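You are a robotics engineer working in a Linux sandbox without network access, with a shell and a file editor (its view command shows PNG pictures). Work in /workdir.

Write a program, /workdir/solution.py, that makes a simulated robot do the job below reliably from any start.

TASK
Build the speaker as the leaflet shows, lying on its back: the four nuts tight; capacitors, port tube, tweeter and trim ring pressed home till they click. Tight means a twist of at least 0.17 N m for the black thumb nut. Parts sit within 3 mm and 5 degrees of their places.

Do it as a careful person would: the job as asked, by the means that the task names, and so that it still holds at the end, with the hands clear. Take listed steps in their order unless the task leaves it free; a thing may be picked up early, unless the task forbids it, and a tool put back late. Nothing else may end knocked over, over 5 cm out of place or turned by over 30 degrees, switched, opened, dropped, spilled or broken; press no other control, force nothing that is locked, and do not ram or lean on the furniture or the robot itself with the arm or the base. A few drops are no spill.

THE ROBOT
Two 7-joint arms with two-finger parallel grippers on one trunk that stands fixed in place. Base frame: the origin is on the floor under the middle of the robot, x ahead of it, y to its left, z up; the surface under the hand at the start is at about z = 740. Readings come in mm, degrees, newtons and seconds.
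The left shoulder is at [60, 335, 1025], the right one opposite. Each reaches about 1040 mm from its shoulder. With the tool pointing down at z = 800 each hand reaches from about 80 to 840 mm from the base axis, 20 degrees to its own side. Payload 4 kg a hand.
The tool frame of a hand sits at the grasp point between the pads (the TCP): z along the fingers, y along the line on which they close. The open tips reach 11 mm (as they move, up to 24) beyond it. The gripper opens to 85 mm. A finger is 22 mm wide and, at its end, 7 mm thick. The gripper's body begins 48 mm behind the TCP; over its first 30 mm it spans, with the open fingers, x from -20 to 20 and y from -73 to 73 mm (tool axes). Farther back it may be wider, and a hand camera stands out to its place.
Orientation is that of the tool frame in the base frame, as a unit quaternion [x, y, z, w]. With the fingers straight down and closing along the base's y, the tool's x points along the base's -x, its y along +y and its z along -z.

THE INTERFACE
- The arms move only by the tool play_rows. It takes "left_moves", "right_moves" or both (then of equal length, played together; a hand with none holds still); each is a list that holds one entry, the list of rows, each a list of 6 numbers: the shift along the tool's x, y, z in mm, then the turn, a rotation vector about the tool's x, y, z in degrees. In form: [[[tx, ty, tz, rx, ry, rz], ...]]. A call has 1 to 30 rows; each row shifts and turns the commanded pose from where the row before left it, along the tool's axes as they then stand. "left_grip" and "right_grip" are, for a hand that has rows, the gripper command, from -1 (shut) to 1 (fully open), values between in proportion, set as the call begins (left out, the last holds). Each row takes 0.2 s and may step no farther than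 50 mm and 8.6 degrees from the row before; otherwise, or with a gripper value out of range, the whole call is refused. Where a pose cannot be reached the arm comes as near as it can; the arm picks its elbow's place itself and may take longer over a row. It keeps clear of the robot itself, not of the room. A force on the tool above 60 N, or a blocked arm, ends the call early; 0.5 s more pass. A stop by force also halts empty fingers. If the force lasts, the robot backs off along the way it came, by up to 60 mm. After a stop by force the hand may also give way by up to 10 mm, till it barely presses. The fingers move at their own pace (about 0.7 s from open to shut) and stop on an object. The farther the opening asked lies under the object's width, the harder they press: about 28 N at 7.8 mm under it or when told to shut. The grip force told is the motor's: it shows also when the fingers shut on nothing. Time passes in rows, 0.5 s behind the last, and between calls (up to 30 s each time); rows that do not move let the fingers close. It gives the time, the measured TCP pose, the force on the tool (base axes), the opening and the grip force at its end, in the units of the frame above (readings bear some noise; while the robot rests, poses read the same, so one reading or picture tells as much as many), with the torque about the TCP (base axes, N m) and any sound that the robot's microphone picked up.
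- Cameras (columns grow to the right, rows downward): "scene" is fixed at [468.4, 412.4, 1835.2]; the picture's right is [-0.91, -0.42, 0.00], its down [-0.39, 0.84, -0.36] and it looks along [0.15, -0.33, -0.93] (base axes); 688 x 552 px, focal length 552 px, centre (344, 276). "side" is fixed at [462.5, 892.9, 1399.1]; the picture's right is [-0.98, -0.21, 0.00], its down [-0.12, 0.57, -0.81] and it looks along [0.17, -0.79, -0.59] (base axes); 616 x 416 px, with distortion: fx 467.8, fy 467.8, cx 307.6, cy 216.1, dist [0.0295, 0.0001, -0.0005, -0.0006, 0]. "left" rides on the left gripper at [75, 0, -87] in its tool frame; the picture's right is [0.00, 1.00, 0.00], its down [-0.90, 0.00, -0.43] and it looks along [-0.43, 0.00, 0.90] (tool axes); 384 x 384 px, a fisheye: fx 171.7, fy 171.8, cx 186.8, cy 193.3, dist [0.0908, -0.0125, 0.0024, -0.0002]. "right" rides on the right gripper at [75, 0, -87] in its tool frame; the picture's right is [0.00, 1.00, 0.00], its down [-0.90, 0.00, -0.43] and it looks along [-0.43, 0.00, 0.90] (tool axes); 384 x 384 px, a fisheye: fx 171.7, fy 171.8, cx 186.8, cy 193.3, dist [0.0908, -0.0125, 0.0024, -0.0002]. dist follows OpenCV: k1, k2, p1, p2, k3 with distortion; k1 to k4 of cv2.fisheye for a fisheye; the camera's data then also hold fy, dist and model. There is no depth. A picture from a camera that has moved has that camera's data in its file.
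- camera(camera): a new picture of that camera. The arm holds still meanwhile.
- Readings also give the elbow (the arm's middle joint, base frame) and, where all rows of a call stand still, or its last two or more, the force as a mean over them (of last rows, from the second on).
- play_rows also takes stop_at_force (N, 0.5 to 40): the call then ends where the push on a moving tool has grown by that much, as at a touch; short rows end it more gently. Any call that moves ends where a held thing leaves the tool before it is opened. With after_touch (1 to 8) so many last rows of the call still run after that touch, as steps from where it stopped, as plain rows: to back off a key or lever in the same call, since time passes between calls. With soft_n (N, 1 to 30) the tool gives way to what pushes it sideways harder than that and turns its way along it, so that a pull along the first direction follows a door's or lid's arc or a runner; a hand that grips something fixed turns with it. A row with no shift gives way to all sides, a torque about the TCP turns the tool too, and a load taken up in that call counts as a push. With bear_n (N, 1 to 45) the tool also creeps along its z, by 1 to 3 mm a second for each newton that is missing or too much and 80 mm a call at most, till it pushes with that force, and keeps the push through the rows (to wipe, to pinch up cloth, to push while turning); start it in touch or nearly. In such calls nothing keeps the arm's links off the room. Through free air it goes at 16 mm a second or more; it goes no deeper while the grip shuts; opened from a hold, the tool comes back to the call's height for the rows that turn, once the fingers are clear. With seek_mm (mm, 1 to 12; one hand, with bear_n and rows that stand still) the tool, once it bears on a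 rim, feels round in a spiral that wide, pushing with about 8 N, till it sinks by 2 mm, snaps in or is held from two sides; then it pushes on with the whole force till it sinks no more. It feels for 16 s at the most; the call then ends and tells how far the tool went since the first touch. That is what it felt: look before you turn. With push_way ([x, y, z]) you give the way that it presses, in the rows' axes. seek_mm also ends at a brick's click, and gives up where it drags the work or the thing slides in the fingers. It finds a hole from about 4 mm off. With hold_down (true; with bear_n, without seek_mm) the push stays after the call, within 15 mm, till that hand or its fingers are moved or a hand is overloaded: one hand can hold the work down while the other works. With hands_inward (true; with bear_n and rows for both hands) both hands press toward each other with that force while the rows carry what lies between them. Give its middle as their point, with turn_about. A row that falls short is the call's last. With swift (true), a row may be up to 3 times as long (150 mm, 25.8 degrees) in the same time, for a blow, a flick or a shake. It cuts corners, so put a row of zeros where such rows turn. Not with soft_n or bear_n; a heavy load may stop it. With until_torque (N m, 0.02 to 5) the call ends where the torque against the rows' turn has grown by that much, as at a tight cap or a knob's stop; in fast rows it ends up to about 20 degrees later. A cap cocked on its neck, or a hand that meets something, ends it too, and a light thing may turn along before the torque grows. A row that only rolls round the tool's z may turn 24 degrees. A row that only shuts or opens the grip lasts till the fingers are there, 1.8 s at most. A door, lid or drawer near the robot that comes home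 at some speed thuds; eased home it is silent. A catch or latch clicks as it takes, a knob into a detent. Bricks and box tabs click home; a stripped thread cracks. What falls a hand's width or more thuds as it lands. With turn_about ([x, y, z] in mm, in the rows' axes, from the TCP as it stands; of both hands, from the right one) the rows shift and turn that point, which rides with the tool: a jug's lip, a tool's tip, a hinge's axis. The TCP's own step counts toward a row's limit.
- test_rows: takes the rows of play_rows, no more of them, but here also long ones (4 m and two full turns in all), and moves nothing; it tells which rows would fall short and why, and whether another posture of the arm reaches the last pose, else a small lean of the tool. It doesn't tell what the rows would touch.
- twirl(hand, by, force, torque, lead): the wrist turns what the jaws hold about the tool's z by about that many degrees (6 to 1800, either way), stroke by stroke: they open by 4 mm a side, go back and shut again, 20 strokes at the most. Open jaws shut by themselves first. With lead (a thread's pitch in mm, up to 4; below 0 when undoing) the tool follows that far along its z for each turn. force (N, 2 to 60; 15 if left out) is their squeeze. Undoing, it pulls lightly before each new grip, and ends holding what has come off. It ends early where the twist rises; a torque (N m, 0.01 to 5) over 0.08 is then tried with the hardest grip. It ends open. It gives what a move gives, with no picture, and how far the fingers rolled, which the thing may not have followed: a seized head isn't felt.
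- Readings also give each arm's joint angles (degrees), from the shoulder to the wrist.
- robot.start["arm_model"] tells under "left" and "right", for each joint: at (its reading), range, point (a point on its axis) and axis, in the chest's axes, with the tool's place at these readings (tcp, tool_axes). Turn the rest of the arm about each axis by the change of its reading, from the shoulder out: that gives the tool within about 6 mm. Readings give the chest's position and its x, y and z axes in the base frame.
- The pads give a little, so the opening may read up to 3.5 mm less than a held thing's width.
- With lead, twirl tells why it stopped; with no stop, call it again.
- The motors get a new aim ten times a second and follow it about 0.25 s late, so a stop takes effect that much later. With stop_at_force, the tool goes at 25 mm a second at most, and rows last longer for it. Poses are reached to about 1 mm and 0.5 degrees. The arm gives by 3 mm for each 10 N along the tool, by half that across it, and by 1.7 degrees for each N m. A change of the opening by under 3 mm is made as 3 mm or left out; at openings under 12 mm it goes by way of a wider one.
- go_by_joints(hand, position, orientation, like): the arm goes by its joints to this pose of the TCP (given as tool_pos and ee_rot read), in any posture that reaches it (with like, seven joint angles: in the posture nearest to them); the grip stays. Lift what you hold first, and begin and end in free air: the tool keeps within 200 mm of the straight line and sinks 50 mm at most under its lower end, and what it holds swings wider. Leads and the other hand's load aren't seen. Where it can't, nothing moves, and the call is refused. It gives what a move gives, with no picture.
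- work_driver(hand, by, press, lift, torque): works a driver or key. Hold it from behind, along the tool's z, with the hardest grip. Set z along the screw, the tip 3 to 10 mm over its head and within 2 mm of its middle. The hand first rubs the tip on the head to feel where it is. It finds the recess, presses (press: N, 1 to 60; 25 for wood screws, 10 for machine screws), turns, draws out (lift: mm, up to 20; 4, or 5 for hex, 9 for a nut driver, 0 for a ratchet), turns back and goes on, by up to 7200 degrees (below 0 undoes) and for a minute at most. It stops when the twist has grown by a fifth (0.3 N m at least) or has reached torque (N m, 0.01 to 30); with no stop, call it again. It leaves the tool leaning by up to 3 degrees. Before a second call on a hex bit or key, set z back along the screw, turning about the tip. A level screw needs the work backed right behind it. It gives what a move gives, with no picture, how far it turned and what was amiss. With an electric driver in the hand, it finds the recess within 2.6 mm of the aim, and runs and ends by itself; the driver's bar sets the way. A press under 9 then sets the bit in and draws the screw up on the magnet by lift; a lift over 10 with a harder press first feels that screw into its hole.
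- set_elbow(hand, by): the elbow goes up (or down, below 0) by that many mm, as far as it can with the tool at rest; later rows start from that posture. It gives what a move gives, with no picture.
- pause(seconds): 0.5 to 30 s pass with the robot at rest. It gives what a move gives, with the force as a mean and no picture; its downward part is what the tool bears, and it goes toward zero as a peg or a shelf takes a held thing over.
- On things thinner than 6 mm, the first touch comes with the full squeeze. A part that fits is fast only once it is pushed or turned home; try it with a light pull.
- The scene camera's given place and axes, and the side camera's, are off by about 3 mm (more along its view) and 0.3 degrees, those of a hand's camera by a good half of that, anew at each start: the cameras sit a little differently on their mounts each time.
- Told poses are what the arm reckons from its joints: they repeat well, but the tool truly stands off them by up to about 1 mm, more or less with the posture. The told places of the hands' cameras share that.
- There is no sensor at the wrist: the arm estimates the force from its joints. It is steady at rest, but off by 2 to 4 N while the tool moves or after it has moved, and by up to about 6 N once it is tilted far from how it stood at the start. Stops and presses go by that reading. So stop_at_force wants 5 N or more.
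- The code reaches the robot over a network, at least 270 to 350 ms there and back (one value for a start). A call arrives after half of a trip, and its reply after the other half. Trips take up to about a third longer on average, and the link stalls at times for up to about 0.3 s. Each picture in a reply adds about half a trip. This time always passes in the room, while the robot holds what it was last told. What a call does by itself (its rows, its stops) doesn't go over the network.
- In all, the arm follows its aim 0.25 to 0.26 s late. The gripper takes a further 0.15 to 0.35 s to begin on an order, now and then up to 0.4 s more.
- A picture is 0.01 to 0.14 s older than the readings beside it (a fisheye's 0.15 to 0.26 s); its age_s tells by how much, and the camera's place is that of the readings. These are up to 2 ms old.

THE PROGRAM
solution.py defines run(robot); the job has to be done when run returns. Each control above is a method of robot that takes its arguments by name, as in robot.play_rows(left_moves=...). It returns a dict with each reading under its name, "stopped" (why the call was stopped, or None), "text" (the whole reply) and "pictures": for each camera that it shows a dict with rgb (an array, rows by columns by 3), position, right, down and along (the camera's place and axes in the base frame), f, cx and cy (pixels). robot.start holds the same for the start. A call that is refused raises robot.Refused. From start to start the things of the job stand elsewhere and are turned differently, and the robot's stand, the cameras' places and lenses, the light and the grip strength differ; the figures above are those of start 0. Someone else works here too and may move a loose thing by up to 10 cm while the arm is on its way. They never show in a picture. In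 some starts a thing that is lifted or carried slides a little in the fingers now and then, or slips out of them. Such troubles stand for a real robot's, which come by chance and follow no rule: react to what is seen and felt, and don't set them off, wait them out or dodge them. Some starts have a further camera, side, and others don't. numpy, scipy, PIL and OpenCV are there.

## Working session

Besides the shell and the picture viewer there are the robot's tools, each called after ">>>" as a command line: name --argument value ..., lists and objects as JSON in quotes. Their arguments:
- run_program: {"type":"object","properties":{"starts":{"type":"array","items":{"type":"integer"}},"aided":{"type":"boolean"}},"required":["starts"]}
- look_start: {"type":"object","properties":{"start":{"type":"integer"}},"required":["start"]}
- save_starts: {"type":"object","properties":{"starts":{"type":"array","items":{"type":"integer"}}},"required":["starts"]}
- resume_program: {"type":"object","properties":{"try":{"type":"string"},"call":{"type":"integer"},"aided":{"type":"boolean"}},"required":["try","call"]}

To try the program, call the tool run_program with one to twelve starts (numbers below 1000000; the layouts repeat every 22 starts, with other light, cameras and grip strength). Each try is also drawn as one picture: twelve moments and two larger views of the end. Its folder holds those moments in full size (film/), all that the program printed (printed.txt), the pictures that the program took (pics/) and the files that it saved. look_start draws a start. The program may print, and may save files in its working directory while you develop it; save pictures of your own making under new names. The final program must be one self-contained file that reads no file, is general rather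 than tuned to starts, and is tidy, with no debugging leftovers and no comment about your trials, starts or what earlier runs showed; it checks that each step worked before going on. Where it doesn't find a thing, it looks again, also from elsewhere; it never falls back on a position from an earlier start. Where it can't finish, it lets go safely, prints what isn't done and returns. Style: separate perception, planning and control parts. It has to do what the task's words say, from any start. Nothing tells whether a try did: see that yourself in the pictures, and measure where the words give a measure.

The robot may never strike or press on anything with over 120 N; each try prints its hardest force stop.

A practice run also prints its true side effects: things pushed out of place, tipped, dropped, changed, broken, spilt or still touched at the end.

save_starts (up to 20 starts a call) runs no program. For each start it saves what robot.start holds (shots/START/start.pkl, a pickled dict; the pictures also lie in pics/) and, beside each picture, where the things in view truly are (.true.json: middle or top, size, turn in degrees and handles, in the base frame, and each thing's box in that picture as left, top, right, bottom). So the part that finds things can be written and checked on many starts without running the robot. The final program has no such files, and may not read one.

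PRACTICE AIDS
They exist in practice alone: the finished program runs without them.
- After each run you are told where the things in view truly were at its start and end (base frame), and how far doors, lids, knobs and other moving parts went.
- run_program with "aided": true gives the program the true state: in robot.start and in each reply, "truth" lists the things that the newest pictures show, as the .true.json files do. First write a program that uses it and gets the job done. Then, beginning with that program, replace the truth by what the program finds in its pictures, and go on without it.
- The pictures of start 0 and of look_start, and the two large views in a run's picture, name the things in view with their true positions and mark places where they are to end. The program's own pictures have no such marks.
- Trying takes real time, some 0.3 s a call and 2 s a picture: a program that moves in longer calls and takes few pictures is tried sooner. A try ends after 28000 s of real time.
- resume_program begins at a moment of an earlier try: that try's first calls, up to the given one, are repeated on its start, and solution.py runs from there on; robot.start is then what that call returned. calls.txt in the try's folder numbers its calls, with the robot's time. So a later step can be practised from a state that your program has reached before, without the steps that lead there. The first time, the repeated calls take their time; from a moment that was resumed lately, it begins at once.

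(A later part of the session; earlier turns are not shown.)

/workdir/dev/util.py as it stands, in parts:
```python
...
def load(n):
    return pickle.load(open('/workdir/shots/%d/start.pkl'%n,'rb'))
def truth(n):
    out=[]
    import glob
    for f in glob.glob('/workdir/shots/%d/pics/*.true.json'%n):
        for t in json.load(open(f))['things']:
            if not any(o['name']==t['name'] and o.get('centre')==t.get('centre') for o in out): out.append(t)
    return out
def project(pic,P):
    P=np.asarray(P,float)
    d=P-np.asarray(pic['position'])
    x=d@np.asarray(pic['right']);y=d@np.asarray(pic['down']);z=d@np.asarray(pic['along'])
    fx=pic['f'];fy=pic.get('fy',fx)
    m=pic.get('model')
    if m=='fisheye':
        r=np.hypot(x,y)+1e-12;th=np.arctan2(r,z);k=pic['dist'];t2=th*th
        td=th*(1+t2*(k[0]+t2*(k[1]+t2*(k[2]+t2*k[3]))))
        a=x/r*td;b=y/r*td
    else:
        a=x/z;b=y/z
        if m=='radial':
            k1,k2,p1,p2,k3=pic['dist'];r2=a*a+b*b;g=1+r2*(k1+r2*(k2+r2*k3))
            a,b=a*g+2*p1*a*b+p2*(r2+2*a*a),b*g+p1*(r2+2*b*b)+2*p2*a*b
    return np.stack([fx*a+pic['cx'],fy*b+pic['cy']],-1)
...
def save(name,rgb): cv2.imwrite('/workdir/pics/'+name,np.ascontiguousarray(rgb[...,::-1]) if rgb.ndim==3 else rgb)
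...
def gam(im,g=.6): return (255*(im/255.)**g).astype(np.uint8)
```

View /workdir/pics/a.png

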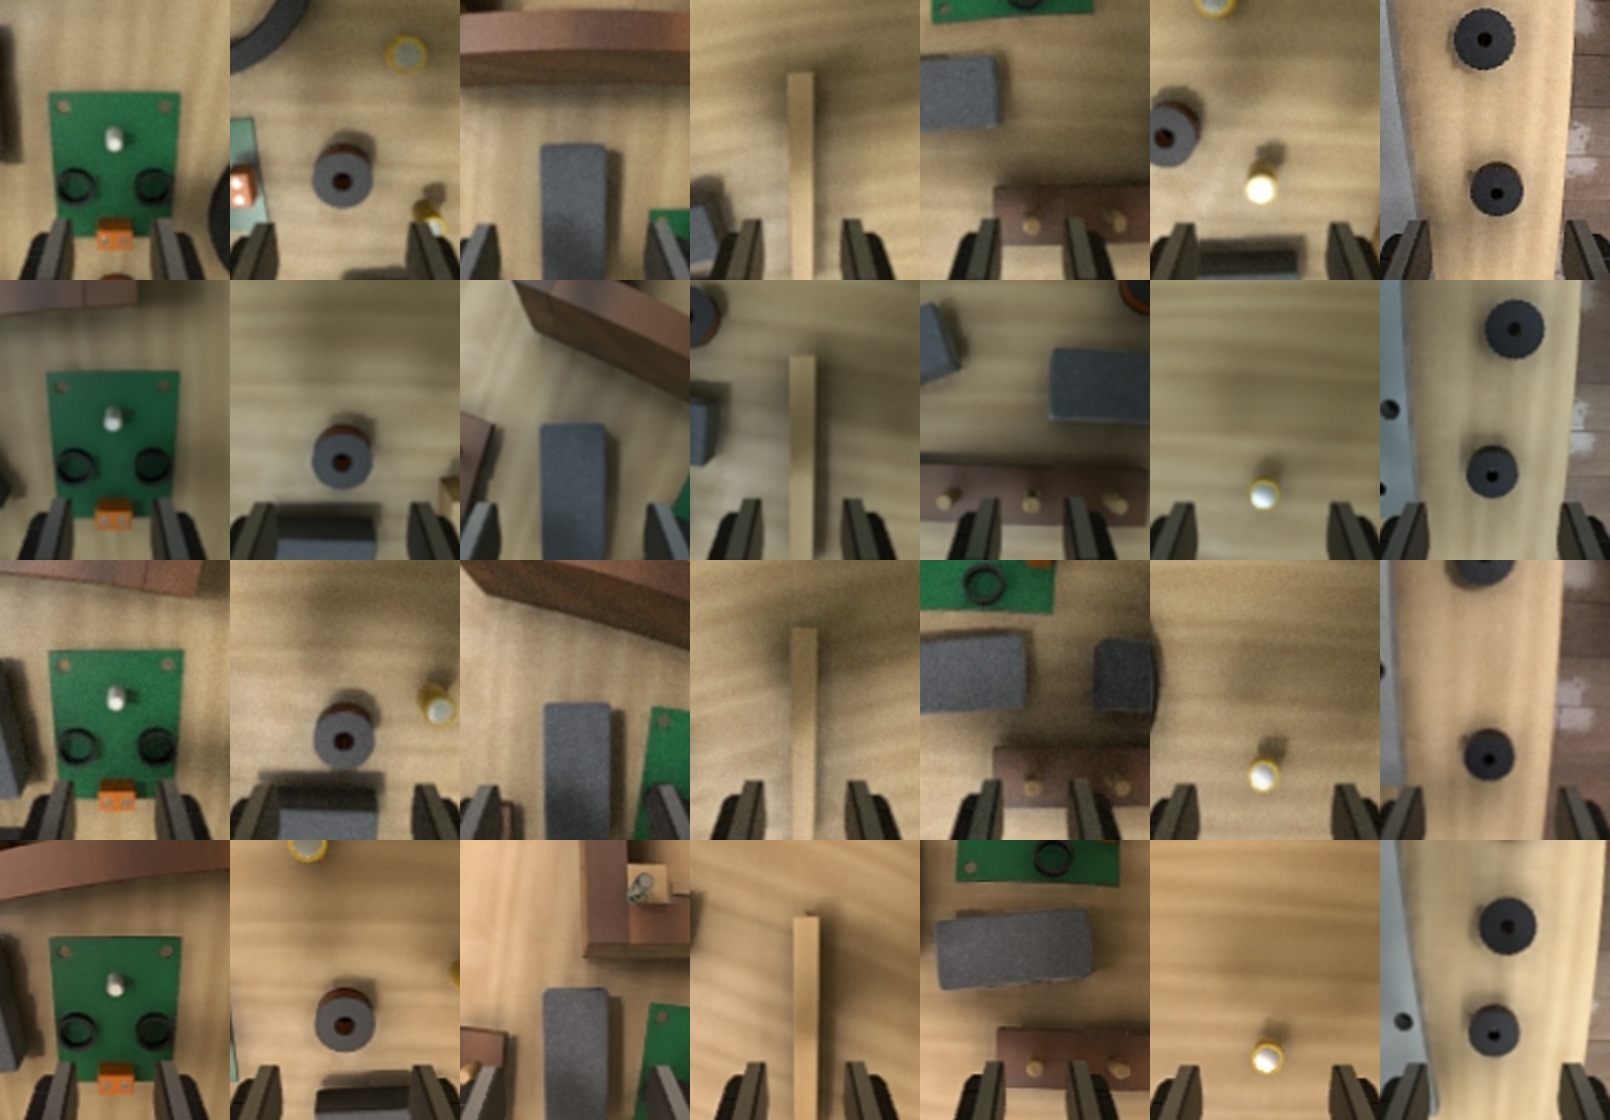

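View /workdir/pics/b.png

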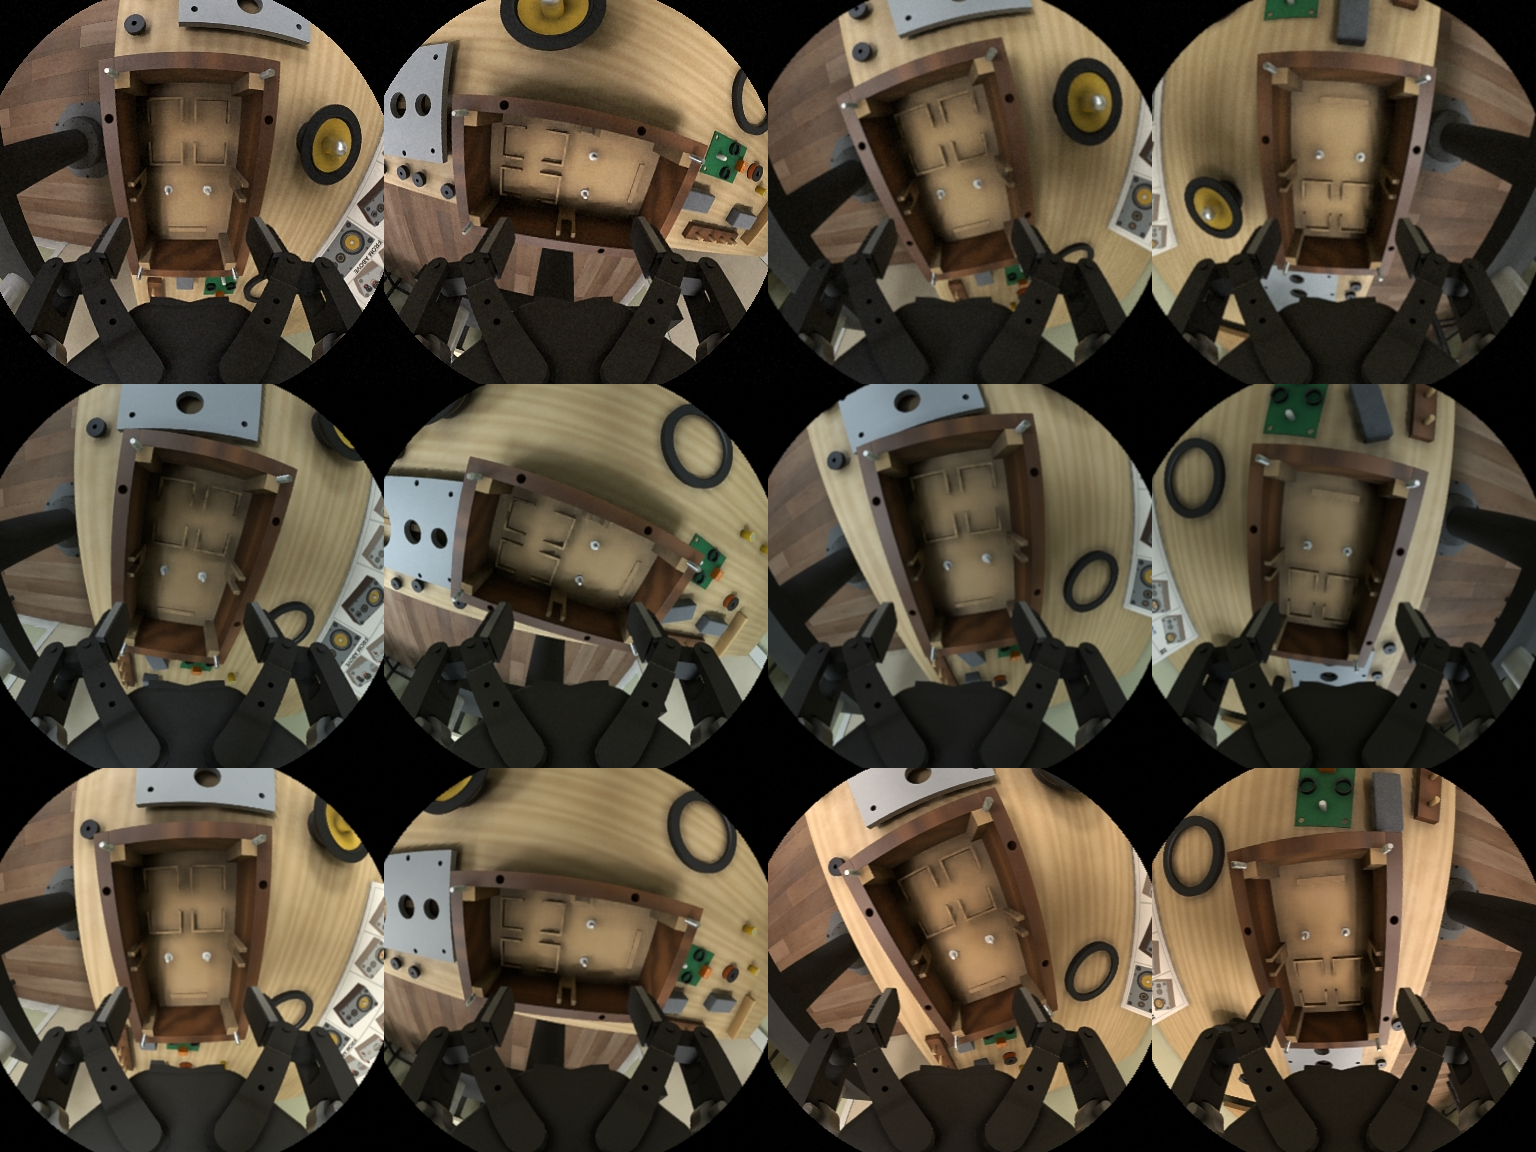

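```bash
mkdir -p /workdir/src; cd /workdir/src; cat > 1_model.py <<'E'
"""Builds the kit speaker with two arms.

The file has five parts: the shapes of the kit and of the hand, perception (fitting those shapes
to the hand cameras' pictures), planning (grasps, reach and clearance), control (arm motions) and
the job itself. Lengths are in mm, angles in degrees, and poses are 4 x 4 matrices in the base frame.
"""
from dataclasses import dataclass
from itertools import product

import cv2
import numpy as np
from scipy import fft
from scipy.spatial.transform import Rotation

# ======================================================================================
# Shapes
# ======================================================================================

TABLE = 740.0
UP = np.array([0.0, 0.0, 1.0])
SIGNS = (-1, 1)


def shift(x=0.0, y=0.0, z=0.0):
    pose = np.eye(4)
    pose[:3, 3] = x, y, z
    return pose


def turn(x=0.0, y=0.0, z=0.0):
    pose = np.eye(4)
    pose[:3, :3] = Rotation.from_rotvec([x, y, z], degrees=True).as_matrix()
    return pose


def turn_of(pose):
    return Rotation.from_matrix(pose[:3, :3]).as_rotvec(degrees=True)


def inv(pose):
    return np.linalg.inv(pose)


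def apply(pose, points):
    return np.asarray(points) @ pose[:3, :3].T + pose[:3, 3]


def twisted(pose, twist, pivot):
    """The pose after a shift (twist[:3]) and a turn (twist[3:]) about the pivot."""
    return shift(*(pivot + twist[:3])) @ turn(*twist[3:]) @ shift(*-pivot) @ pose


def length(vectors):
    return np.linalg.norm(vectors, axis=-1)


def unit(vectors):
    return vectors / (length(vectors)[..., None] + 1e-12)


def wrap(angle):
    return (angle + 180) % 360 - 180


def azimuth(vector):
    return np.degrees(np.arctan2(vector[1], vector[0]))


def angle_between(a, b):
    return np.degrees(np.arccos(np.clip(unit(a) @ unit(b), -1, 1)))


@dataclass(frozen=True)
class Solid:
    """An upright cylinder (size: radius) or box (size: half sides), with round holes (x, y, r)."""
    paint: str
    z: tuple
    size: object
    at: tuple = (0, 0)
    holes: tuple = ()
    bore: str = None
    exact: bool = True

    @property
    def round(self):
        return np.isscalar(self.size)

    def distance(self, points):
        """Signed distance of points from the surface."""
        flat = points[..., :2] - self.at
        if self.round:
            side = length(flat) - self.size
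        else:
            over = abs(flat) - self.size
            side = length(np.maximum(over, 0)) + np.minimum(over.max(-1), 0)
        for x, y, r in self.holes:
            side = np.maximum(side, r - length(points[..., :2] - (x, y)))
        cap = np.maximum(self.z[0] - points[..., 2], points[..., 2] - self.z[1])
        return np.hypot(np.maximum(side, 0), np.maximum(cap, 0)) + np.minimum(np.maximum(side, cap), 0)

    def hit(self, eye, rays):
        """Where rays from the eye meet it: distance and face (0 end, 1 bore, 2 and 3 sides)."""
        def slab(axis, low, high):
            a, b = (low - eye[axis]) / rays[:, axis], (high - eye[axis]) / rays[:, axis]
            return np.minimum(a, b), np.maximum(a, b)

        def tube(x, y, r):
            start = eye[:2] - (x, y)
            a, b = rays[:, 0] ** 2 + rays[:, 1] ** 2, rays[:, :2] @ start
            gap = b * b - a * (start @ start - r * r)
            root = np.where(gap > 0, np.sqrt(abs(gap)), -1e9)
            return (-b - root) / a, (-b + root) / a

        rays = np.where(abs(rays) < 1e-9, 1e-9, rays)
        near, far = slab(2, *self.z)
        face = np.zeros(len(rays), int)
        if self.round:
            sides = [tube(*self.at, self.size)]
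        else:
            sides = [slab(k, self.at[k] - self.size[k], self.at[k] + self.size[k]) for k in (0, 1)]
        for k, (enter, leave) in enumerate(sides):
            face[enter > near] = 2 + k
            near, far = np.maximum(near, enter), np.minimum(far, leave)
        for hole in self.holes:
            enter, leave = tube(*hole)
            within = (enter <= near) & (near <= leave)
            near, face = np.where(within, leave, near), np.where(within, 1, face)
        return np.where((near < far) & (near > 0), near, np.inf), face

    def edges(self, eye):
        """Points and directions along its rims and along its upright edges as seen from the eye."""
        def circle(x, y, r, z):
            a = np.linspace(0, 2 * np.pi, int(np.clip(2.5 * r, 16, 64)), endpoint=False)
            return np.c_[x + r * np.cos(a), y + r * np.sin(a), z + 0 * a, -np.sin(a), np.cos(a), 0 * a]

        def line(a, b):
            a, b = np.array(a, float), np.array(b, float)
            count = int(np.clip(length(b - a) / 4, 1, 24))
            share = (np.arange(count)[:, None] + 0.5) / count
            return np.c_[a + share * (b - a), np.tile(unit(b - a), (count, 1))]

        found = [circle(*hole, z) for hole in self.holes for z in self.z]
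        if self.round:
            found += [circle(*self.at, self.size, z) for z in self.z]
            away = eye[:2] - self.at
            spread = np.arccos(min(1, self.size / (length(away) + 1e-9)))
            angles = [np.arctan2(away[1], away[0]) + s * spread for s in SIGNS]
            corners = [self.at + self.size * np.array([np.cos(a), np.sin(a)]) for a in angles]
        else:
            corners = [self.at + np.multiply(s, self.size) for s in ((1, 1), (-1, 1), (-1, -1), (1, -1))]
            found += [line((*corners[k - 1], z), (*corners[k], z)) for k in range(4) for z in self.z]
        if self.z[1] - self.z[0] > 5:
            found += [line((*c, self.z[0]), (*c, self.z[1])) for c in corners]
        return np.vstack(found)


@dataclass(frozen=True)
class Shape:
    """Solids, the paint and the level of its tell-tale outline, and how often it repeats in a turn (0: round)."""
    paint: str
    level: float
    repeats: int
    solids: tuple

    @property
    def height(self):
        return max(s.z[1] for s in self.solids)

    @property
    def radius(self):
        return max(length(s.at) + s.size if s.round else length(np.abs(s.at) + s.size) for s in self.solids)

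    def distance(self, points):
        return np.min([s.distance(points) for s in self.solids], axis=0)


def bore(r, x=0, y=0):
    return ((x, y, r),)


STUDS = ((-113, 63), (-113, -63), (113, -63), (113, 63))
DOWEL_HOLES = ((-75, 72.5), (-75, -72.5), (50, 72.5), (50, -72.5))
SOCKETS = ((8, 23), (8, -23))
POST = (-22, 0)
WOOFER_HOLE, TWEETER_HOLE, PORT_HOLE = (-55, 0), (42, 0), (96, 0)
STAND_HEIGHT = 14
HOLDER_PLACES = tuple((x, 0, 4) for x in (-60, -20, 20, 60))

SHAPES = {
    'cabinet': Shape('brown', 74.5, 1, (
        Solid('wood', (0, 9), (115, 65), exact=False),
        *(Solid('brown', (0, 75), (130, 7.5), (0, 72.5 * s), bore='shadow',
                holes=tuple((x, y, 4.3) for x, y in DOWEL_HOLES if y * s > 0)) for s in SIGNS),
        *(Solid('brown', (0, 75), (7.5, 65), (122.5 * s, 0)) for s in SIGNS),
        *(Solid('wood', (9, 75), (7, 7), (108 * s, 58 * t), exact=False) for s in SIGNS for t in SIGNS),
        *(Solid('wood', (9, 64), (1.5, 8), (2 + 8.1 * s, 57 * t), exact=False) for s in SIGNS for t in SIGNS),
        *(Solid('metal', (75, 95), 3, at, exact=False) for at in STUDS),
        *(Solid('metal', (9, 27), 2.5, (23, 27 * s), exact=False) for s in SIGNS))),
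    'baffle': Shape('grey', 11.5, 1, (
        Solid('grey', (0, 12), (130, 80), holes=(
            (*WOOFER_HOLE, 43.7), (*TWEETER_HOLE, 19.3), (*PORT_HOLE, 15.3),
            *((*at, 3.6) for at in STUDS), *((*at, 4.4) for at in DOWEL_HOLES))),)),
    'stand': Shape('wood', 13.5, 2, (Solid('wood', (0, STAND_HEIGHT), (110, 70), exact=False),)),
    'board': Shape('green', 1.5, 1, (
        Solid('green', (0, 2), (45, 35), holes=((-37, 27, 3.2), (-37, -27, 3.2))),
        *(Solid('black', (2, 9.5), 10.8, at, bore(8.5, *at)) for at in SOCKETS),
        Solid('white', (2, 21), 4, POST),
        Solid('orange', (2, 19), (6.5, 10), (36, 0), exact=False))),
    'holder': Shape('brown', 13.5, 2, (Solid('brown', (0, 14), (78, 13)),)),
    'woofer': Shape('black', 48.5, 0, (
        Solid('black', (0, 30), 29, exact=False), Solid('yellow', (30, 41), 41, exact=False),
        Solid('black', (45, 49), 52, holes=bore(36)), Solid('metal', (41, 67), 11, exact=False))),
    'ring': Shape('black', 11.5, 0, (Solid('black', (0, 12), 59, holes=bore(44.5)),)),
    'tweeter': Shape('black', 31.5, 0, (
        Solid('metal', (0, 22), 18.7, exact=False), Solid('black', (22, 32), 26),
        Solid('yellow', (32, 33), 16), Solid('black', (33, 39), 11, exact=False))),
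    'port': Shape('black', 54.5, 0, (
        Solid('black', (0, 45), 14.5), Solid('black', (45, 55), 19.5))),
    'pad': Shape('foam', 24.5, 2, (Solid('foam', (0, 25), (37.5, 17)),)),
    'coil': Shape('black', 15.5, 0, (
        Solid('black', (0, 2), 15, holes=bore(5)), Solid('copper', (2, 14), 14, holes=bore(5), exact=False),
        Solid('black', (14, 16), 15, holes=bore(5)))),
    'nut': Shape('black', 13.5, 0, (Solid('black', (0, 14), 11.5, holes=bore(3), bore='shadow'),)),
    'capacitor': Shape('yellow', 20, 0, (Solid('yellow', (0, 23.8), 8), Solid('metal', (23.8, 24), 6.3))),
    'brace': Shape('wood', 29.5, 2, (Solid('wood', (0, 30), (6, 64)),)),
    'dowel': Shape('wood', 29.5, 0, (Solid('wood', (0, 30), 4),)),
}


class Thing:
    """A shape at a pose; the pose's origin is the middle of its underside."""

    def __init__(self, kind, pose):
        self.kind, self.shape = kind, SHAPES[kind]
        self.host, self.local = None, pose

    @property
    def pose(self):
        return self.local if self.host is None else self.host.pose @ self.local

    @pose.setter
    def pose(self, pose):
        self.local = pose if self.host is None else inv(self.host.pose) @ pose

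    @property
    def middle(self):
        return apply(self.pose, [0, 0, self.shape.height / 2])

    def ride_on(self, host):
        """From now on it moves with the host: another thing, an arm, or None for the table."""
        pose = self.pose
        self.host = host
        self.pose = pose

    def distance(self, points):
        return self.shape.distance(apply(inv(self.pose), points))


def fingertip(opening):
    """How far the fingertips reach beyond the TCP."""
    return np.sqrt(57.15 ** 2 - (opening / 2 - 5.7) ** 2) - 32.9


def hand_blocks(opening):
    """The links of the gripper and its palm, each as a cloud of points in the tool frame."""
    def block(a, b, thick, wide):
        a, b = np.array(a, float), np.array(b, float)
        across = unit(b - a)[::-1] * (thick, -thick)
        steps = np.linspace(0, 1, int(length(b - a) / 6) + 2)
        return np.array([(x, *(a + t * (b - a) + s * across))
                         for x in np.linspace(-wide, wide, 5) for t in steps for s in SIGNS])

    pad, tip = opening / 2, fingertip(opening)
    swing = np.arcsin(36.8 / 57.15) - np.arcsin((pad - 5.7) / 57.15) - 0.12
    knee = (30.6 + 31.7 * np.cos(swing), -84.4 + 31.7 * np.sin(swing))
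    finger = [block((pad + 3.5, tip), (pad + 3.5, tip - 38), 3.5, 11),
              block((pad + 6, tip - 14), (pad + 11, tip - 42), 5.5, 8),
              block((pad + 1, tip - 43), (pad + 30, tip - 53), 6.5, 13.5),
              block((12.7, -78), (pad + 7, tip - 39), 7.5, 19.5),
              block(knee, (pad + 25, tip - 51), 6, 13.5)]
    palm = [block((y, -70), (y, -150), 10.5, 37) for y in (-32, 0, 32)]
    return finger + [points * (1, -1, 1) for points in finger] + palm


E
cat > 2_perception.py <<'E'
# ======================================================================================
# Perception
# ======================================================================================

PAINTS = {'table': (190, 158, 110), 'wood': (192, 155, 100), 'brown': (110, 75, 58), 'grey': (145, 150, 152),
          'green': (35, 108, 62), 'black': (48, 48, 48), 'foam': (80, 80, 80), 'yellow': (185, 150, 40),
          'orange': (210, 108, 35), 'copper': (85, 42, 22), 'white': (215, 210, 195), 'metal': (170, 168, 160),
          'shadow': (15, 12, 10)}
PAINT_INDEX = {name: k for k, name in enumerate(PAINTS)}
OPPONENTS = np.array([[1 / 3, 1 / 3, 1 / 3], [2, -2, 0], [0.9, 0.9, -1.8]], np.float32)
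DARK_LEVEL = 15
FAINT_STEP = 0.14
WORK_AREA = ((480, 990), (-560, 620))


def tone(rgb):
    """Log brightness, redness and yellowness; light and colour cast only add a constant to them."""
    return np.log(np.asarray(rgb, np.float32) + DARK_LEVEL) @ OPPONENTS.T


TONES = tone(list(PAINTS.values()))


def sample(image, pixels, how=cv2.INTER_LINEAR):
    pixels = np.asarray(pixels, np.float32)
    if pixels.ndim == 2:
        return sample(image, pixels[None], how)[0]
    return cv2.remap(image, pixels[..., 0], pixels[..., 1], how)


class View:
    """A picture from a hand's fisheye camera."""

    def __init__(self, picture, tool, opening, mount):
        self.rgb = np.asarray(picture['rgb'], np.float32)
        self.focal = np.array([picture['f'], picture['fy']])
        self.centre = np.array([picture['cx'], picture['cy']])
        self.bend = np.r_[picture['dist'][::-1], 1]
        self.told = np.eye(4)
        self.told[:3] = np.transpose([picture[key] for key in ('right', 'down', 'along', 'position')])
        self.tool, self.opening = tool, opening
        self.tones = tone(cv2.GaussianBlur(self.rgb, (0, 0), 0.7))
        self.steps = [cv2.Sobel(self.tones, -1, *order, scale=0.4) for order in ((1, 0), (0, 1))]
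        self.set_mount(mount)

    def set_mount(self, mount):
        """Takes the camera's offset from its told place, and masks out the hand and the lens's rim."""
        self.pose = self.told @ mount
        self.eye = self.pose[:3, 3]
        free = np.zeros(self.rgb.shape[:2], np.uint8)
        cv2.circle(free, tuple(int(c) for c in self.centre), int(1.2 * self.focal[0]), 1, -1)
        for points in hand_blocks(self.opening):
            cv2.fillConvexPoly(free, cv2.convexHull(self.project(apply(self.tool, points)).round().astype(np.int32)), 0)
        self.free = cv2.erode(free, np.ones((5, 5)), borderValue=0).astype(np.float32)

    def project(self, points):
        local = (points - self.eye) @ self.pose[:3, :3]
        radius = np.hypot(local[..., 0], local[..., 1]) + 1e-9
        angle = np.minimum(np.arctan2(radius, local[..., 2]), 1.8)
        return local[..., :2] * (angle * np.polyval(self.bend, angle ** 2) / radius)[..., None] * self.focal + self.centre

    def likeness(self, paint):
        """For each pixel, how much it looks like the paint, judged against the table's own colour."""
        pixels = self.project(table_grid(WORK_AREA, 12, TABLE))
        seen = sample(self.tones, pixels)[sample(self.free, pixels) > 0.9]
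        table = np.median(seen, axis=0)
        for _ in range(3):
            table = np.average(seen, axis=0, weights=np.exp(-20 * length(seen - table) ** 2) + 1e-9)
        off = (self.tones - table + TONES[0])[:, :, None] - TONES
        odds = (1 + ((off / (0.35, 0.18, 0.18)) ** 2).sum(-1) / 6) ** -4
        alike = ('black', 'foam', 'shadow') if paint in ('black', 'foam') else (paint,)
        return (odds[..., [PAINT_INDEX[p] for p in alike]].sum(-1) / odds.sum(-1)).astype(np.float32)


def table_grid(area, step, z):
    x, y = np.meshgrid(np.arange(*area[0], step), np.arange(*area[1], step), indexing='ij')
    return np.stack([x, y, np.full(x.shape, z)], -1)


def cast(things, eye, rays):
    """What each ray meets first: its distance, paint and the face that it hits."""
    depth = np.where(rays[:, 2] < -1e-3, (TABLE - eye[2]) / np.minimum(rays[:, 2], -1e-3), 1e6)
    paint, face = np.zeros(len(rays), int), np.zeros(len(rays), int)
    for thing in things:
        to_middle = thing.middle - eye
        if length(np.cross(rays, to_middle)).min() > np.hypot(thing.shape.radius, thing.shape.height / 2):
            continue
        back = inv(thing.pose)
        local_eye, local_rays = apply(back, eye), rays @ back[:3, :3].T
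        for solid in thing.shape.solids:
            distance, side = solid.hit(local_eye, local_rays)
            nearer = distance < depth
            depth[nearer], face[nearer], paint[nearer] = distance[nearer], side[nearer], PAINT_INDEX[solid.paint]
            if solid.bore:
                paint[nearer & (side == 1)] = PAINT_INDEX[solid.bore]
    return depth, paint, face


class Outline:
    """The edges of a thing that a view should show, with the change of tone expected across each."""

    def __init__(self, thing, view, scene):
        pose, self.view = thing.pose, view
        edges = np.vstack([s.edges(apply(inv(pose), view.eye)) for s in thing.shape.solids if s.exact])
        points, along = apply(pose, edges[:, :3]), edges[:, 3:] @ pose[:3, :3].T
        pixels = view.project(points)
        reach = length(points - view.eye)
        across = unit(np.cross(points - view.eye, along))
        aside = across * reach[:, None] / view.focal[0]
        rays = unit(np.vstack([points, points - aside, points + aside]) - view.eye)
        others = [t for t in scene if t is not thing]
        depth, paint, face = (a.reshape(3, -1) for a in cast(others + [thing], view.eye, rays))
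        distinct = (paint[1] != paint[2]) | (face[1] != face[2]) | (abs(depth[1] - depth[2]) > 0.07 * reach)
        keep = distinct & (depth[0] > reach - 0.5) & (sample(view.free, pixels) > 0.9)
        keep &= depth[1:].min(0) > 0.9 * reach
        contrast = TONES[paint[2]] - TONES[paint[1]]
        if pose[2, 2] > 0.8:
            contrast[:, 0] += 0.25 * ((face[1] > 0) * 1.0 - (face[2] > 0))
        tangent = unit(view.project(points + 0.05 * along) - pixels)
        normals = tangent[:, ::-1] * (1, -1)
        gain = ((view.project(points + 0.05 * across) - pixels) * normals).sum(1) / 0.05
        self.points, self.pixels = points[keep], pixels[keep]
        self.normals = (normals * np.sign(gain)[:, None])[keep]
        self.gain = (across * abs(gain)[:, None])[keep]
        self.contrast = unit(contrast)[keep]
        self.doubt = np.interp(length(contrast), [0.1, 0.25, 0.6], [0.9, 0.6, 0.0])[keep]

    def __len__(self):
        return len(self.points)

    def strength(self, steps):
        """How much of the changes of tone (..., edge, 3) is of the expected sort."""
        return np.maximum((steps * self.contrast).sum(-1), self.doubt * length(steps))

    def support(self, pixels):
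        """How well the picture bears out each edge (0 to 1) if it lies at these pixels."""
        right, down = (sample(step, pixels) for step in self.view.steps)
        steps = right * self.normals[:, :1] + down * self.normals[:, 1:]
        return self.strength(steps) ** 2 / ((right ** 2 + down ** 2).sum(-1) + FAINT_STEP ** 2)

    def offsets(self, span):
        """For each edge, how many pixels along its normal the picture has it, and a weight for that."""
        along = np.arange(-span - 1.5, span + 1.51, 0.25)
        lines = sample(self.view.rgb, self.pixels + along[:, None, None] * self.normals, cv2.INTER_CUBIC)
        lines = cv2.sepFilter2D(lines, -1, np.ones(1), cv2.getGaussianKernel(13, 2.2))
        steps = 6 * (lines[2:] - lines[:-2]) / (lines.mean(0) + DARK_LEVEL) @ OPPONENTS.T
        strength, along = self.strength(steps), along[2:-2]
        before, here, after = strength[:-2], strength[1:-1], strength[2:]
        merit = ((here >= before) & (here > after)) * np.sqrt(here) * np.exp(-0.7 * (along[:, None] / span) ** 2)
        best = merit.argmax(0), np.arange(len(self))
        a, b, c = before[best], here[best], after[best]
        between = np.clip(0.5 * (a - c) / (a - 2 * b + c - 1e-9), -1, 1)
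        return along[best[0]] + 0.25 * between, (merit[best] > 0) * b ** 2 / (b ** 2 + (2 * FAINT_STEP) ** 2)

    def slopes(self, pivot):
        """Pixels that each edge moves along its normal per unit of a twist about the pivot."""
        return np.c_[self.gain, np.radians(np.cross(self.points - pivot, self.gain))]


def outlines(thing, views, scene):
    return [o for o in (Outline(thing, view, scene) for view in views) if len(o) >= 4]


def match(thing, views, scene):
    """How well the pictures show the thing at its pose, from 0 to 1."""
    support = [o.support(o.pixels) for o in outlines(thing, views, scene)]
    return float(np.concatenate(support).mean()) if support else 0.0


def sweep(thing, views, scene, twists, pivot):
    """Moves the thing by that one of the twists which the pictures bear out best."""
    turns = Rotation.from_rotvec(twists[:, 3:], degrees=True).as_matrix()
    total = -1e-3 * length(twists)
    for outline in outlines(thing, views, scene):
        moved = (outline.points - pivot) @ turns.transpose(0, 2, 1) + pivot + twists[:, None, :3]
        pixels = outline.view.project(moved)
        total += (outline.support(pixels) * sample(outline.view.free, pixels)).sum(1)
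    thing.pose = twisted(thing.pose, twists[total.argmax()], pivot)


def robust_step(slopes, offsets, weights, so_far, span):
    """A least-squares step that ignores stray edges; each unknown has a prior of unit spread."""
    step = np.zeros(len(so_far))
    for scale in np.geomspace(span, max(0.3, span / 6), 8):
        trust = 8 * weights / (1 + ((offsets - slopes @ step) / scale) ** 2) ** 2
        step = np.linalg.solve((slopes.T * trust) @ slopes + np.eye(len(step)), slopes.T @ (trust * offsets) - so_far)
    return step


def refine(thing, views, scene, freedom, pivot=None, spans=(2.5, 1.5, 1.2)):
    """Fits the pose to the pictures. The rows of freedom are the twists by which it may well be off."""
    pivot = thing.middle if pivot is None else pivot
    start, amounts = thing.pose, np.zeros(len(freedom))
    for span in spans:
        seen = outlines(thing, views, scene)
        if not seen:
            break
        slopes = np.vstack([o.slopes(pivot) for o in seen]) @ freedom.T
        offsets, weights = np.hstack([o.offsets(span) for o in seen])
        amounts += robust_step(slopes, offsets, weights, amounts, span)
        thing.pose = twisted(start, amounts @ freedom, pivot)
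    return match(thing, views, scene)


def leeway(flat, rise=0.0, tilt=0.0, spin=0.0):
    return np.diag([flat, flat, rise, tilt, tilt, spin])


def looks_round(thing):
    return thing.shape.repeats == 0 and abs(thing.pose[2, 2]) > 0.98


def track(thing, views, scene, within, rise=0.0, tilt=0.0):
    """Finds a thing that lies within so many mm of its pose; gives the match."""
    steps = np.linspace(-within, within, 2 * int(min(within, 8)) + 1)
    swing = 0 if looks_round(thing) else np.degrees(within / max(thing.shape.radius, 30))
    spins = np.linspace(-swing, swing, 7 if swing else 1)
    sweep(thing, views, scene, np.array([(x, y, 0, 0, 0, a) for x, y, a in product(steps, steps, spins)]), thing.middle)
    return refine(thing, views, scene, leeway(3, rise, tilt, swing))


def calibrate_mount(cabinet, views, scene):
    """The offset of a camera from its told place, from pictures of the cabinet at several rolls of the hand."""
    spread, freedom = np.array([2, 2, 2.5, 0.2, 0.2, 0.2]), leeway(5, spin=3)
    start, pivot, amounts = cabinet.pose, cabinet.middle, np.zeros(12)
    for span in (9, 7, 5, 3, 2, 1.5, 1.2):
        seen = outlines(cabinet, views, scene)
        of_mount = np.vstack([-o.slopes(o.view.eye) @ np.kron(np.eye(2), o.view.pose[:3, :3]) for o in seen])
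        slopes = np.c_[of_mount * spread, np.vstack([o.slopes(pivot) for o in seen]) @ freedom.T]
        amounts += robust_step(slopes, *np.hstack([o.offsets(span) for o in seen]), amounts, span)
        cabinet.pose = twisted(start, amounts[6:] @ freedom, pivot)
        mount = twisted(np.eye(4), amounts[:6] * spread, np.zeros(3))
        for view in views:
            view.set_mount(mount)
    return mount


def grain(image, floor):
    """Edges as complex numbers: twice their direction as the angle, their clearness as the size."""
    x, y = (cv2.Sobel(image, -1, *order, scale=0.4).reshape(*image.shape[:2], -1) for order in ((0, 1), (1, 0)))
    return ((x + 1j * y) ** 2).sum(-1) / ((x * x + y * y).sum(-1) + floor ** 2)


def propose(kind, rest, level, views, area, count):
    """Likely poses of a shape that rests in a given way, from its outline at one level over the whole area."""
    shape = SHAPES[kind]
    size = np.hypot(shape.radius, shape.height / 2)
    step = float(np.clip(size / 25, 1.5, 4))
    grid = table_grid(area, step, level)
    colour, edges, cover = 0, 0, 0.3
    for view in views:
        pixels = view.project(grid)
        free = cv2.erode(sample(view.free, pixels), np.ones((3, 3))) * unit(view.eye - grid)[..., 2] ** 2
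        colour = colour + free * sample(view.likeness(shape.paint), pixels)
        edges = edges + free * grain(sample(view.tones, pixels), FAINT_STEP)
        cover = cover + free
    half = int(size / step) + 5
    padded = [fft.next_fast_len(n + 2 * half) for n in grid.shape[:2]]
    colour, edges = (fft.fft2((a / cover).astype(np.complex64), padded) for a in (colour, edges))
    patch = table_grid([(-half * step, (half + 0.5) * step)] * 2, step, level)
    upright = abs(rest[2, 2]) > 0.9
    sweep_to = 1 if upright and not shape.repeats else 360 / max(shape.repeats, 1)
    best, spin = np.full(grid.shape[:2], -1.0, np.float32), np.zeros(grid.shape[:2])
    for angle in np.arange(0, sweep_to, np.degrees(2 * step / size)):
        inside = np.clip(0.5 - flat_distance(shape, turn(z=angle) @ rest, patch, step), 0, 1).astype(np.float32)
        around = cv2.dilate(inside, np.ones((7, 7))) - inside
        rim = grain(cv2.GaussianBlur(inside, (0, 0), 0.6), 2.0)
        answer = edges * fft.fft2((rim / abs(rim).sum()).astype(np.complex64), padded).conj()
        if shape.paint != 'wood':
            answer += colour * fft.fft2(inside / inside.sum() - around / around.sum(), padded).conj()
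        score = np.roll(fft.ifft2(answer).real, (half, half), (0, 1))[:len(best), :best.shape[1]]
        spin[score > best], best = angle, np.maximum(best, score)
    peaks = np.argwhere(best >= cv2.dilate(best, np.ones((7, 7))))
    peaks = peaks[np.argsort(-best[tuple(peaks.T)])[:count]]
    return [(best[i, j], shift(*grid[i, j, :2]) @ turn(z=spin[i, j]) @ rest) for i, j in peaks]


def flat_distance(shape, pose, patch, step):
    inside = (shape.distance(apply(inv(pose), patch)) < 0).astype(np.float32)
    return 0.5 - inside


E
cd ../dev; cat > lib.py <<'E'
import sys,glob,time
from util import save,grid,gam,pickle
for f in sorted(glob.glob('/workdir/src/[1-5]_*.py')): exec(compile(open(f).read(),f,'exec'))
np.set_printoptions(precision=2,suppress=True,linewidth=200)
NAMES={'speaker cabinet':'cabinet','crossover board':'board','copper coil':'coil','damping pad':'pad','cross brace':'brace','dowel':'dowel','speaker baffle':'baffle','woofer':'woofer','yellow capacitor':'capacitor','black thumb nut':'nut','trim ring':'ring','tweeter':'tweeter','port tube':'port'}
def mkview(l,mount=np.eye(4)):
    T=np.eye(4);T[:3,:3]=l[4];T[:3,3]=l[3]
    v=View(l[2],T,l[5],mount);v.side=l[0];v.name=l[1];return v
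def truthings(T):
    return [Thing(NAMES[t['name']],shift(*t['centre'][:2],t['foot_top_z'][0])@turn(z=t['yaw'])) for t in T if t['name'] in NAMES]
def zoom(view,things,scene,centre=None,half=None,size=400,g=.7,text='',dots=True):
    if centre is None: centre=things[0].middle
    c=view.project(np.asarray(centre,float))
    if half is None: half=1.35*np.hypot(things[0].shape.radius,things[0].shape.height/2)*172/length(centre-view.eye)+4
    s=size/2/half
    M=np.array([[s,0,size/2-s*c[0]],[0,s,size/2-s*c[1]]])
    im=gam(np.clip(cv2.warpAffine(view.rgb,M,(size,size),flags=cv2.INTER_CUBIC),0,255),g)
    fr=cv2.warpAffine(view.free,M,(size,size))>.5
    im[cv2.morphologyEx(fr.astype(np.uint8),cv2.MORPH_GRADIENT,np.ones((2,2)))>0]=(0,200,255)
    for t in things if dots else []:
        o=Outline(t,view,scene)
        if not len(o): continue
        for u,q in zip(o.pixels@M[:,:2].T+M[:,2],o.support(o.pixels)):
            cv2.circle(im,(int(u[0]*16),int(u[1]*16)),18,(0,255,0) if q>.4 else (255,0,0),-1,cv2.LINE_AA,4)
    cv2.putText(im,text,(4,14),0,.45,(255,0,255),1,cv2.LINE_AA)
    return im
def desc(t): p=t.pose;return '%s %.1f %.1f %.1f yaw %.1f tilt %.1f'%(t.kind,*p[:3,3],azimuth(p[:,0]),angle_between(p[:3,2],UP))
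E
cat > t1.py <<'E'
from lib import *
ims=[];M={}
for n in (1,2,3,4,5,6,9,14):
    L=pickle.load(open('../runs/011_start%d/log.pkl'%n,'rb'));T=truthings(pickle.load(open('../runs/011_start%d/truth.pkl'%n,'rb')))
    for side in ('left','right'):
        V=[mkview(l) for l in L if l[1]=='calib' and l[0]==side]
        cab=Thing('cabinet',shift(3,-2)@T[0].pose@turn(z=1));t0=time.time()
        m=calibrate_mount(cab,V,T[1:]);M[n,side]=m
        print(n,side,m[:3,3],turn_of(m),desc(cab),'|',T[0].pose[:2,3],'%.2f'%match(cab,V,T[1:]),'%.1fs'%(time.time()-t0))
        if n==2: ims+=[zoom(v,[cab],T[1:],v.eye+v.pose[:3,2]*100,192,760) for v in V[1:2]]
pickle.dump(M,open('mounts.pkl','wb'))
save('a.png',grid(ims,2))
E
python3 t1.py
```

```text
1 left [-0.98 -1.52 -1.41] [ 0.02 -0.17 -0.07] cabinet 654.8 32.4 740.0 yaw -97.5 tilt 0.0 | [655.  32.] 0.60 0.4s
1 right [ 0.05 -0.83  0.82] [-0.19 -0.23 -0.11] cabinet 654.9 31.5 740.0 yaw -97.5 tilt 0.0 | [655.  32.] 0.62 0.4s
2 left [-0.68  0.68  2.45] [ 0.02 -0.11 -0.05] cabinet 596.2 73.4 740.0 yaw -86.4 tilt 0.0 | [596.  74.] 0.57 0.4s
2 right [ 0.93 -0.26  0.77] [-0.09  0.05  0.01] cabinet 596.2 73.2 740.0 yaw -86.2 tilt 0.0 | [596.  74.] 0.57 0.4s
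3 left [ 1.23  2.86 -1.19] [-0.11 -0.05 -0.06] cabinet 638.5 67.6 740.0 yaw -91.3 tilt 0.0 | [638.  67.] 0.60 0.4s
3 right [ 0.72 -1.12  0.47] [-0.08 -0.06 -0.04] cabinet 638.4 67.1 740.0 yaw -91.1 tilt 0.0 | [638.  67.] 0.59 0.4s
4 left [ 0.84  0.   -0.23] [-0.01 -0.04 -0.03] cabinet 656.4 52.2 740.0 yaw -96.4 tilt 0.0 | [656.  53.] 0.63 0.4s
4 right [1.   0.13 0.83] [-0.11 -0.01 -0.02] cabinet 656.1 52.6 740.0 yaw -96.4 tilt 0.0 | [656.  53.] 0.63 0.4s
5 left [-0.86  1.71 -1.73] [-0.22  0.14  0.07] cabinet 651.9 69.4 740.0 yaw -93.1 tilt 0.0 | [652.  69.] 0.59 0.4s
5 right [ 1.27 -0.58 -0.98] [-0.11 -0.21 -0.12] cabinet 650.1 70.3 740.0 yaw -93.1 tilt 0.0 | [652.  69.] 0.60 0.4s
6 left [ 2.02 -1.88  1.22] [-0.19 -0.02 -0.05] cabinet 645.5 45.5 740.0 yaw -102.8 tilt 0.0 | [645.  46.] 0.60 0.4s
6 right [-0.46 -0.75  3.44] [-0.  0.  0.] cabinet 645.1 46.7 740.0 yaw -102.6 tilt 0.0 | [645.  46.] 0.62 0.4s
9 left [-0.02 -0.17 -1.11] [-0.11  0.08  0.03] cabinet 657.8 48.1 740.0 yaw -83.7 tilt 0.0 | [658.  47.] 0.61 0.4s
9 right [-0.4  -1.74 -0.17] [-0.    0.07  0.05] cabinet 657.5 47.1 740.0 yaw -83.8 tilt 0.0 | [658.  47.] 0.60 0.4s
14 left [ 0.27 -1.09 -1.38] [-0.28 -0.09 -0.05] cabinet 645.0 65.2 740.0 yaw -82.8 tilt 0.0 | [644.  65.] 0.62 0.4s
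14 right [1.28 0.46 3.34] [-0.27 -0.21 -0.11] cabinet 644.3 66.2 740.0 yaw -82.9 tilt 0.0 | [644.  65.] 0.62 0.4s
```

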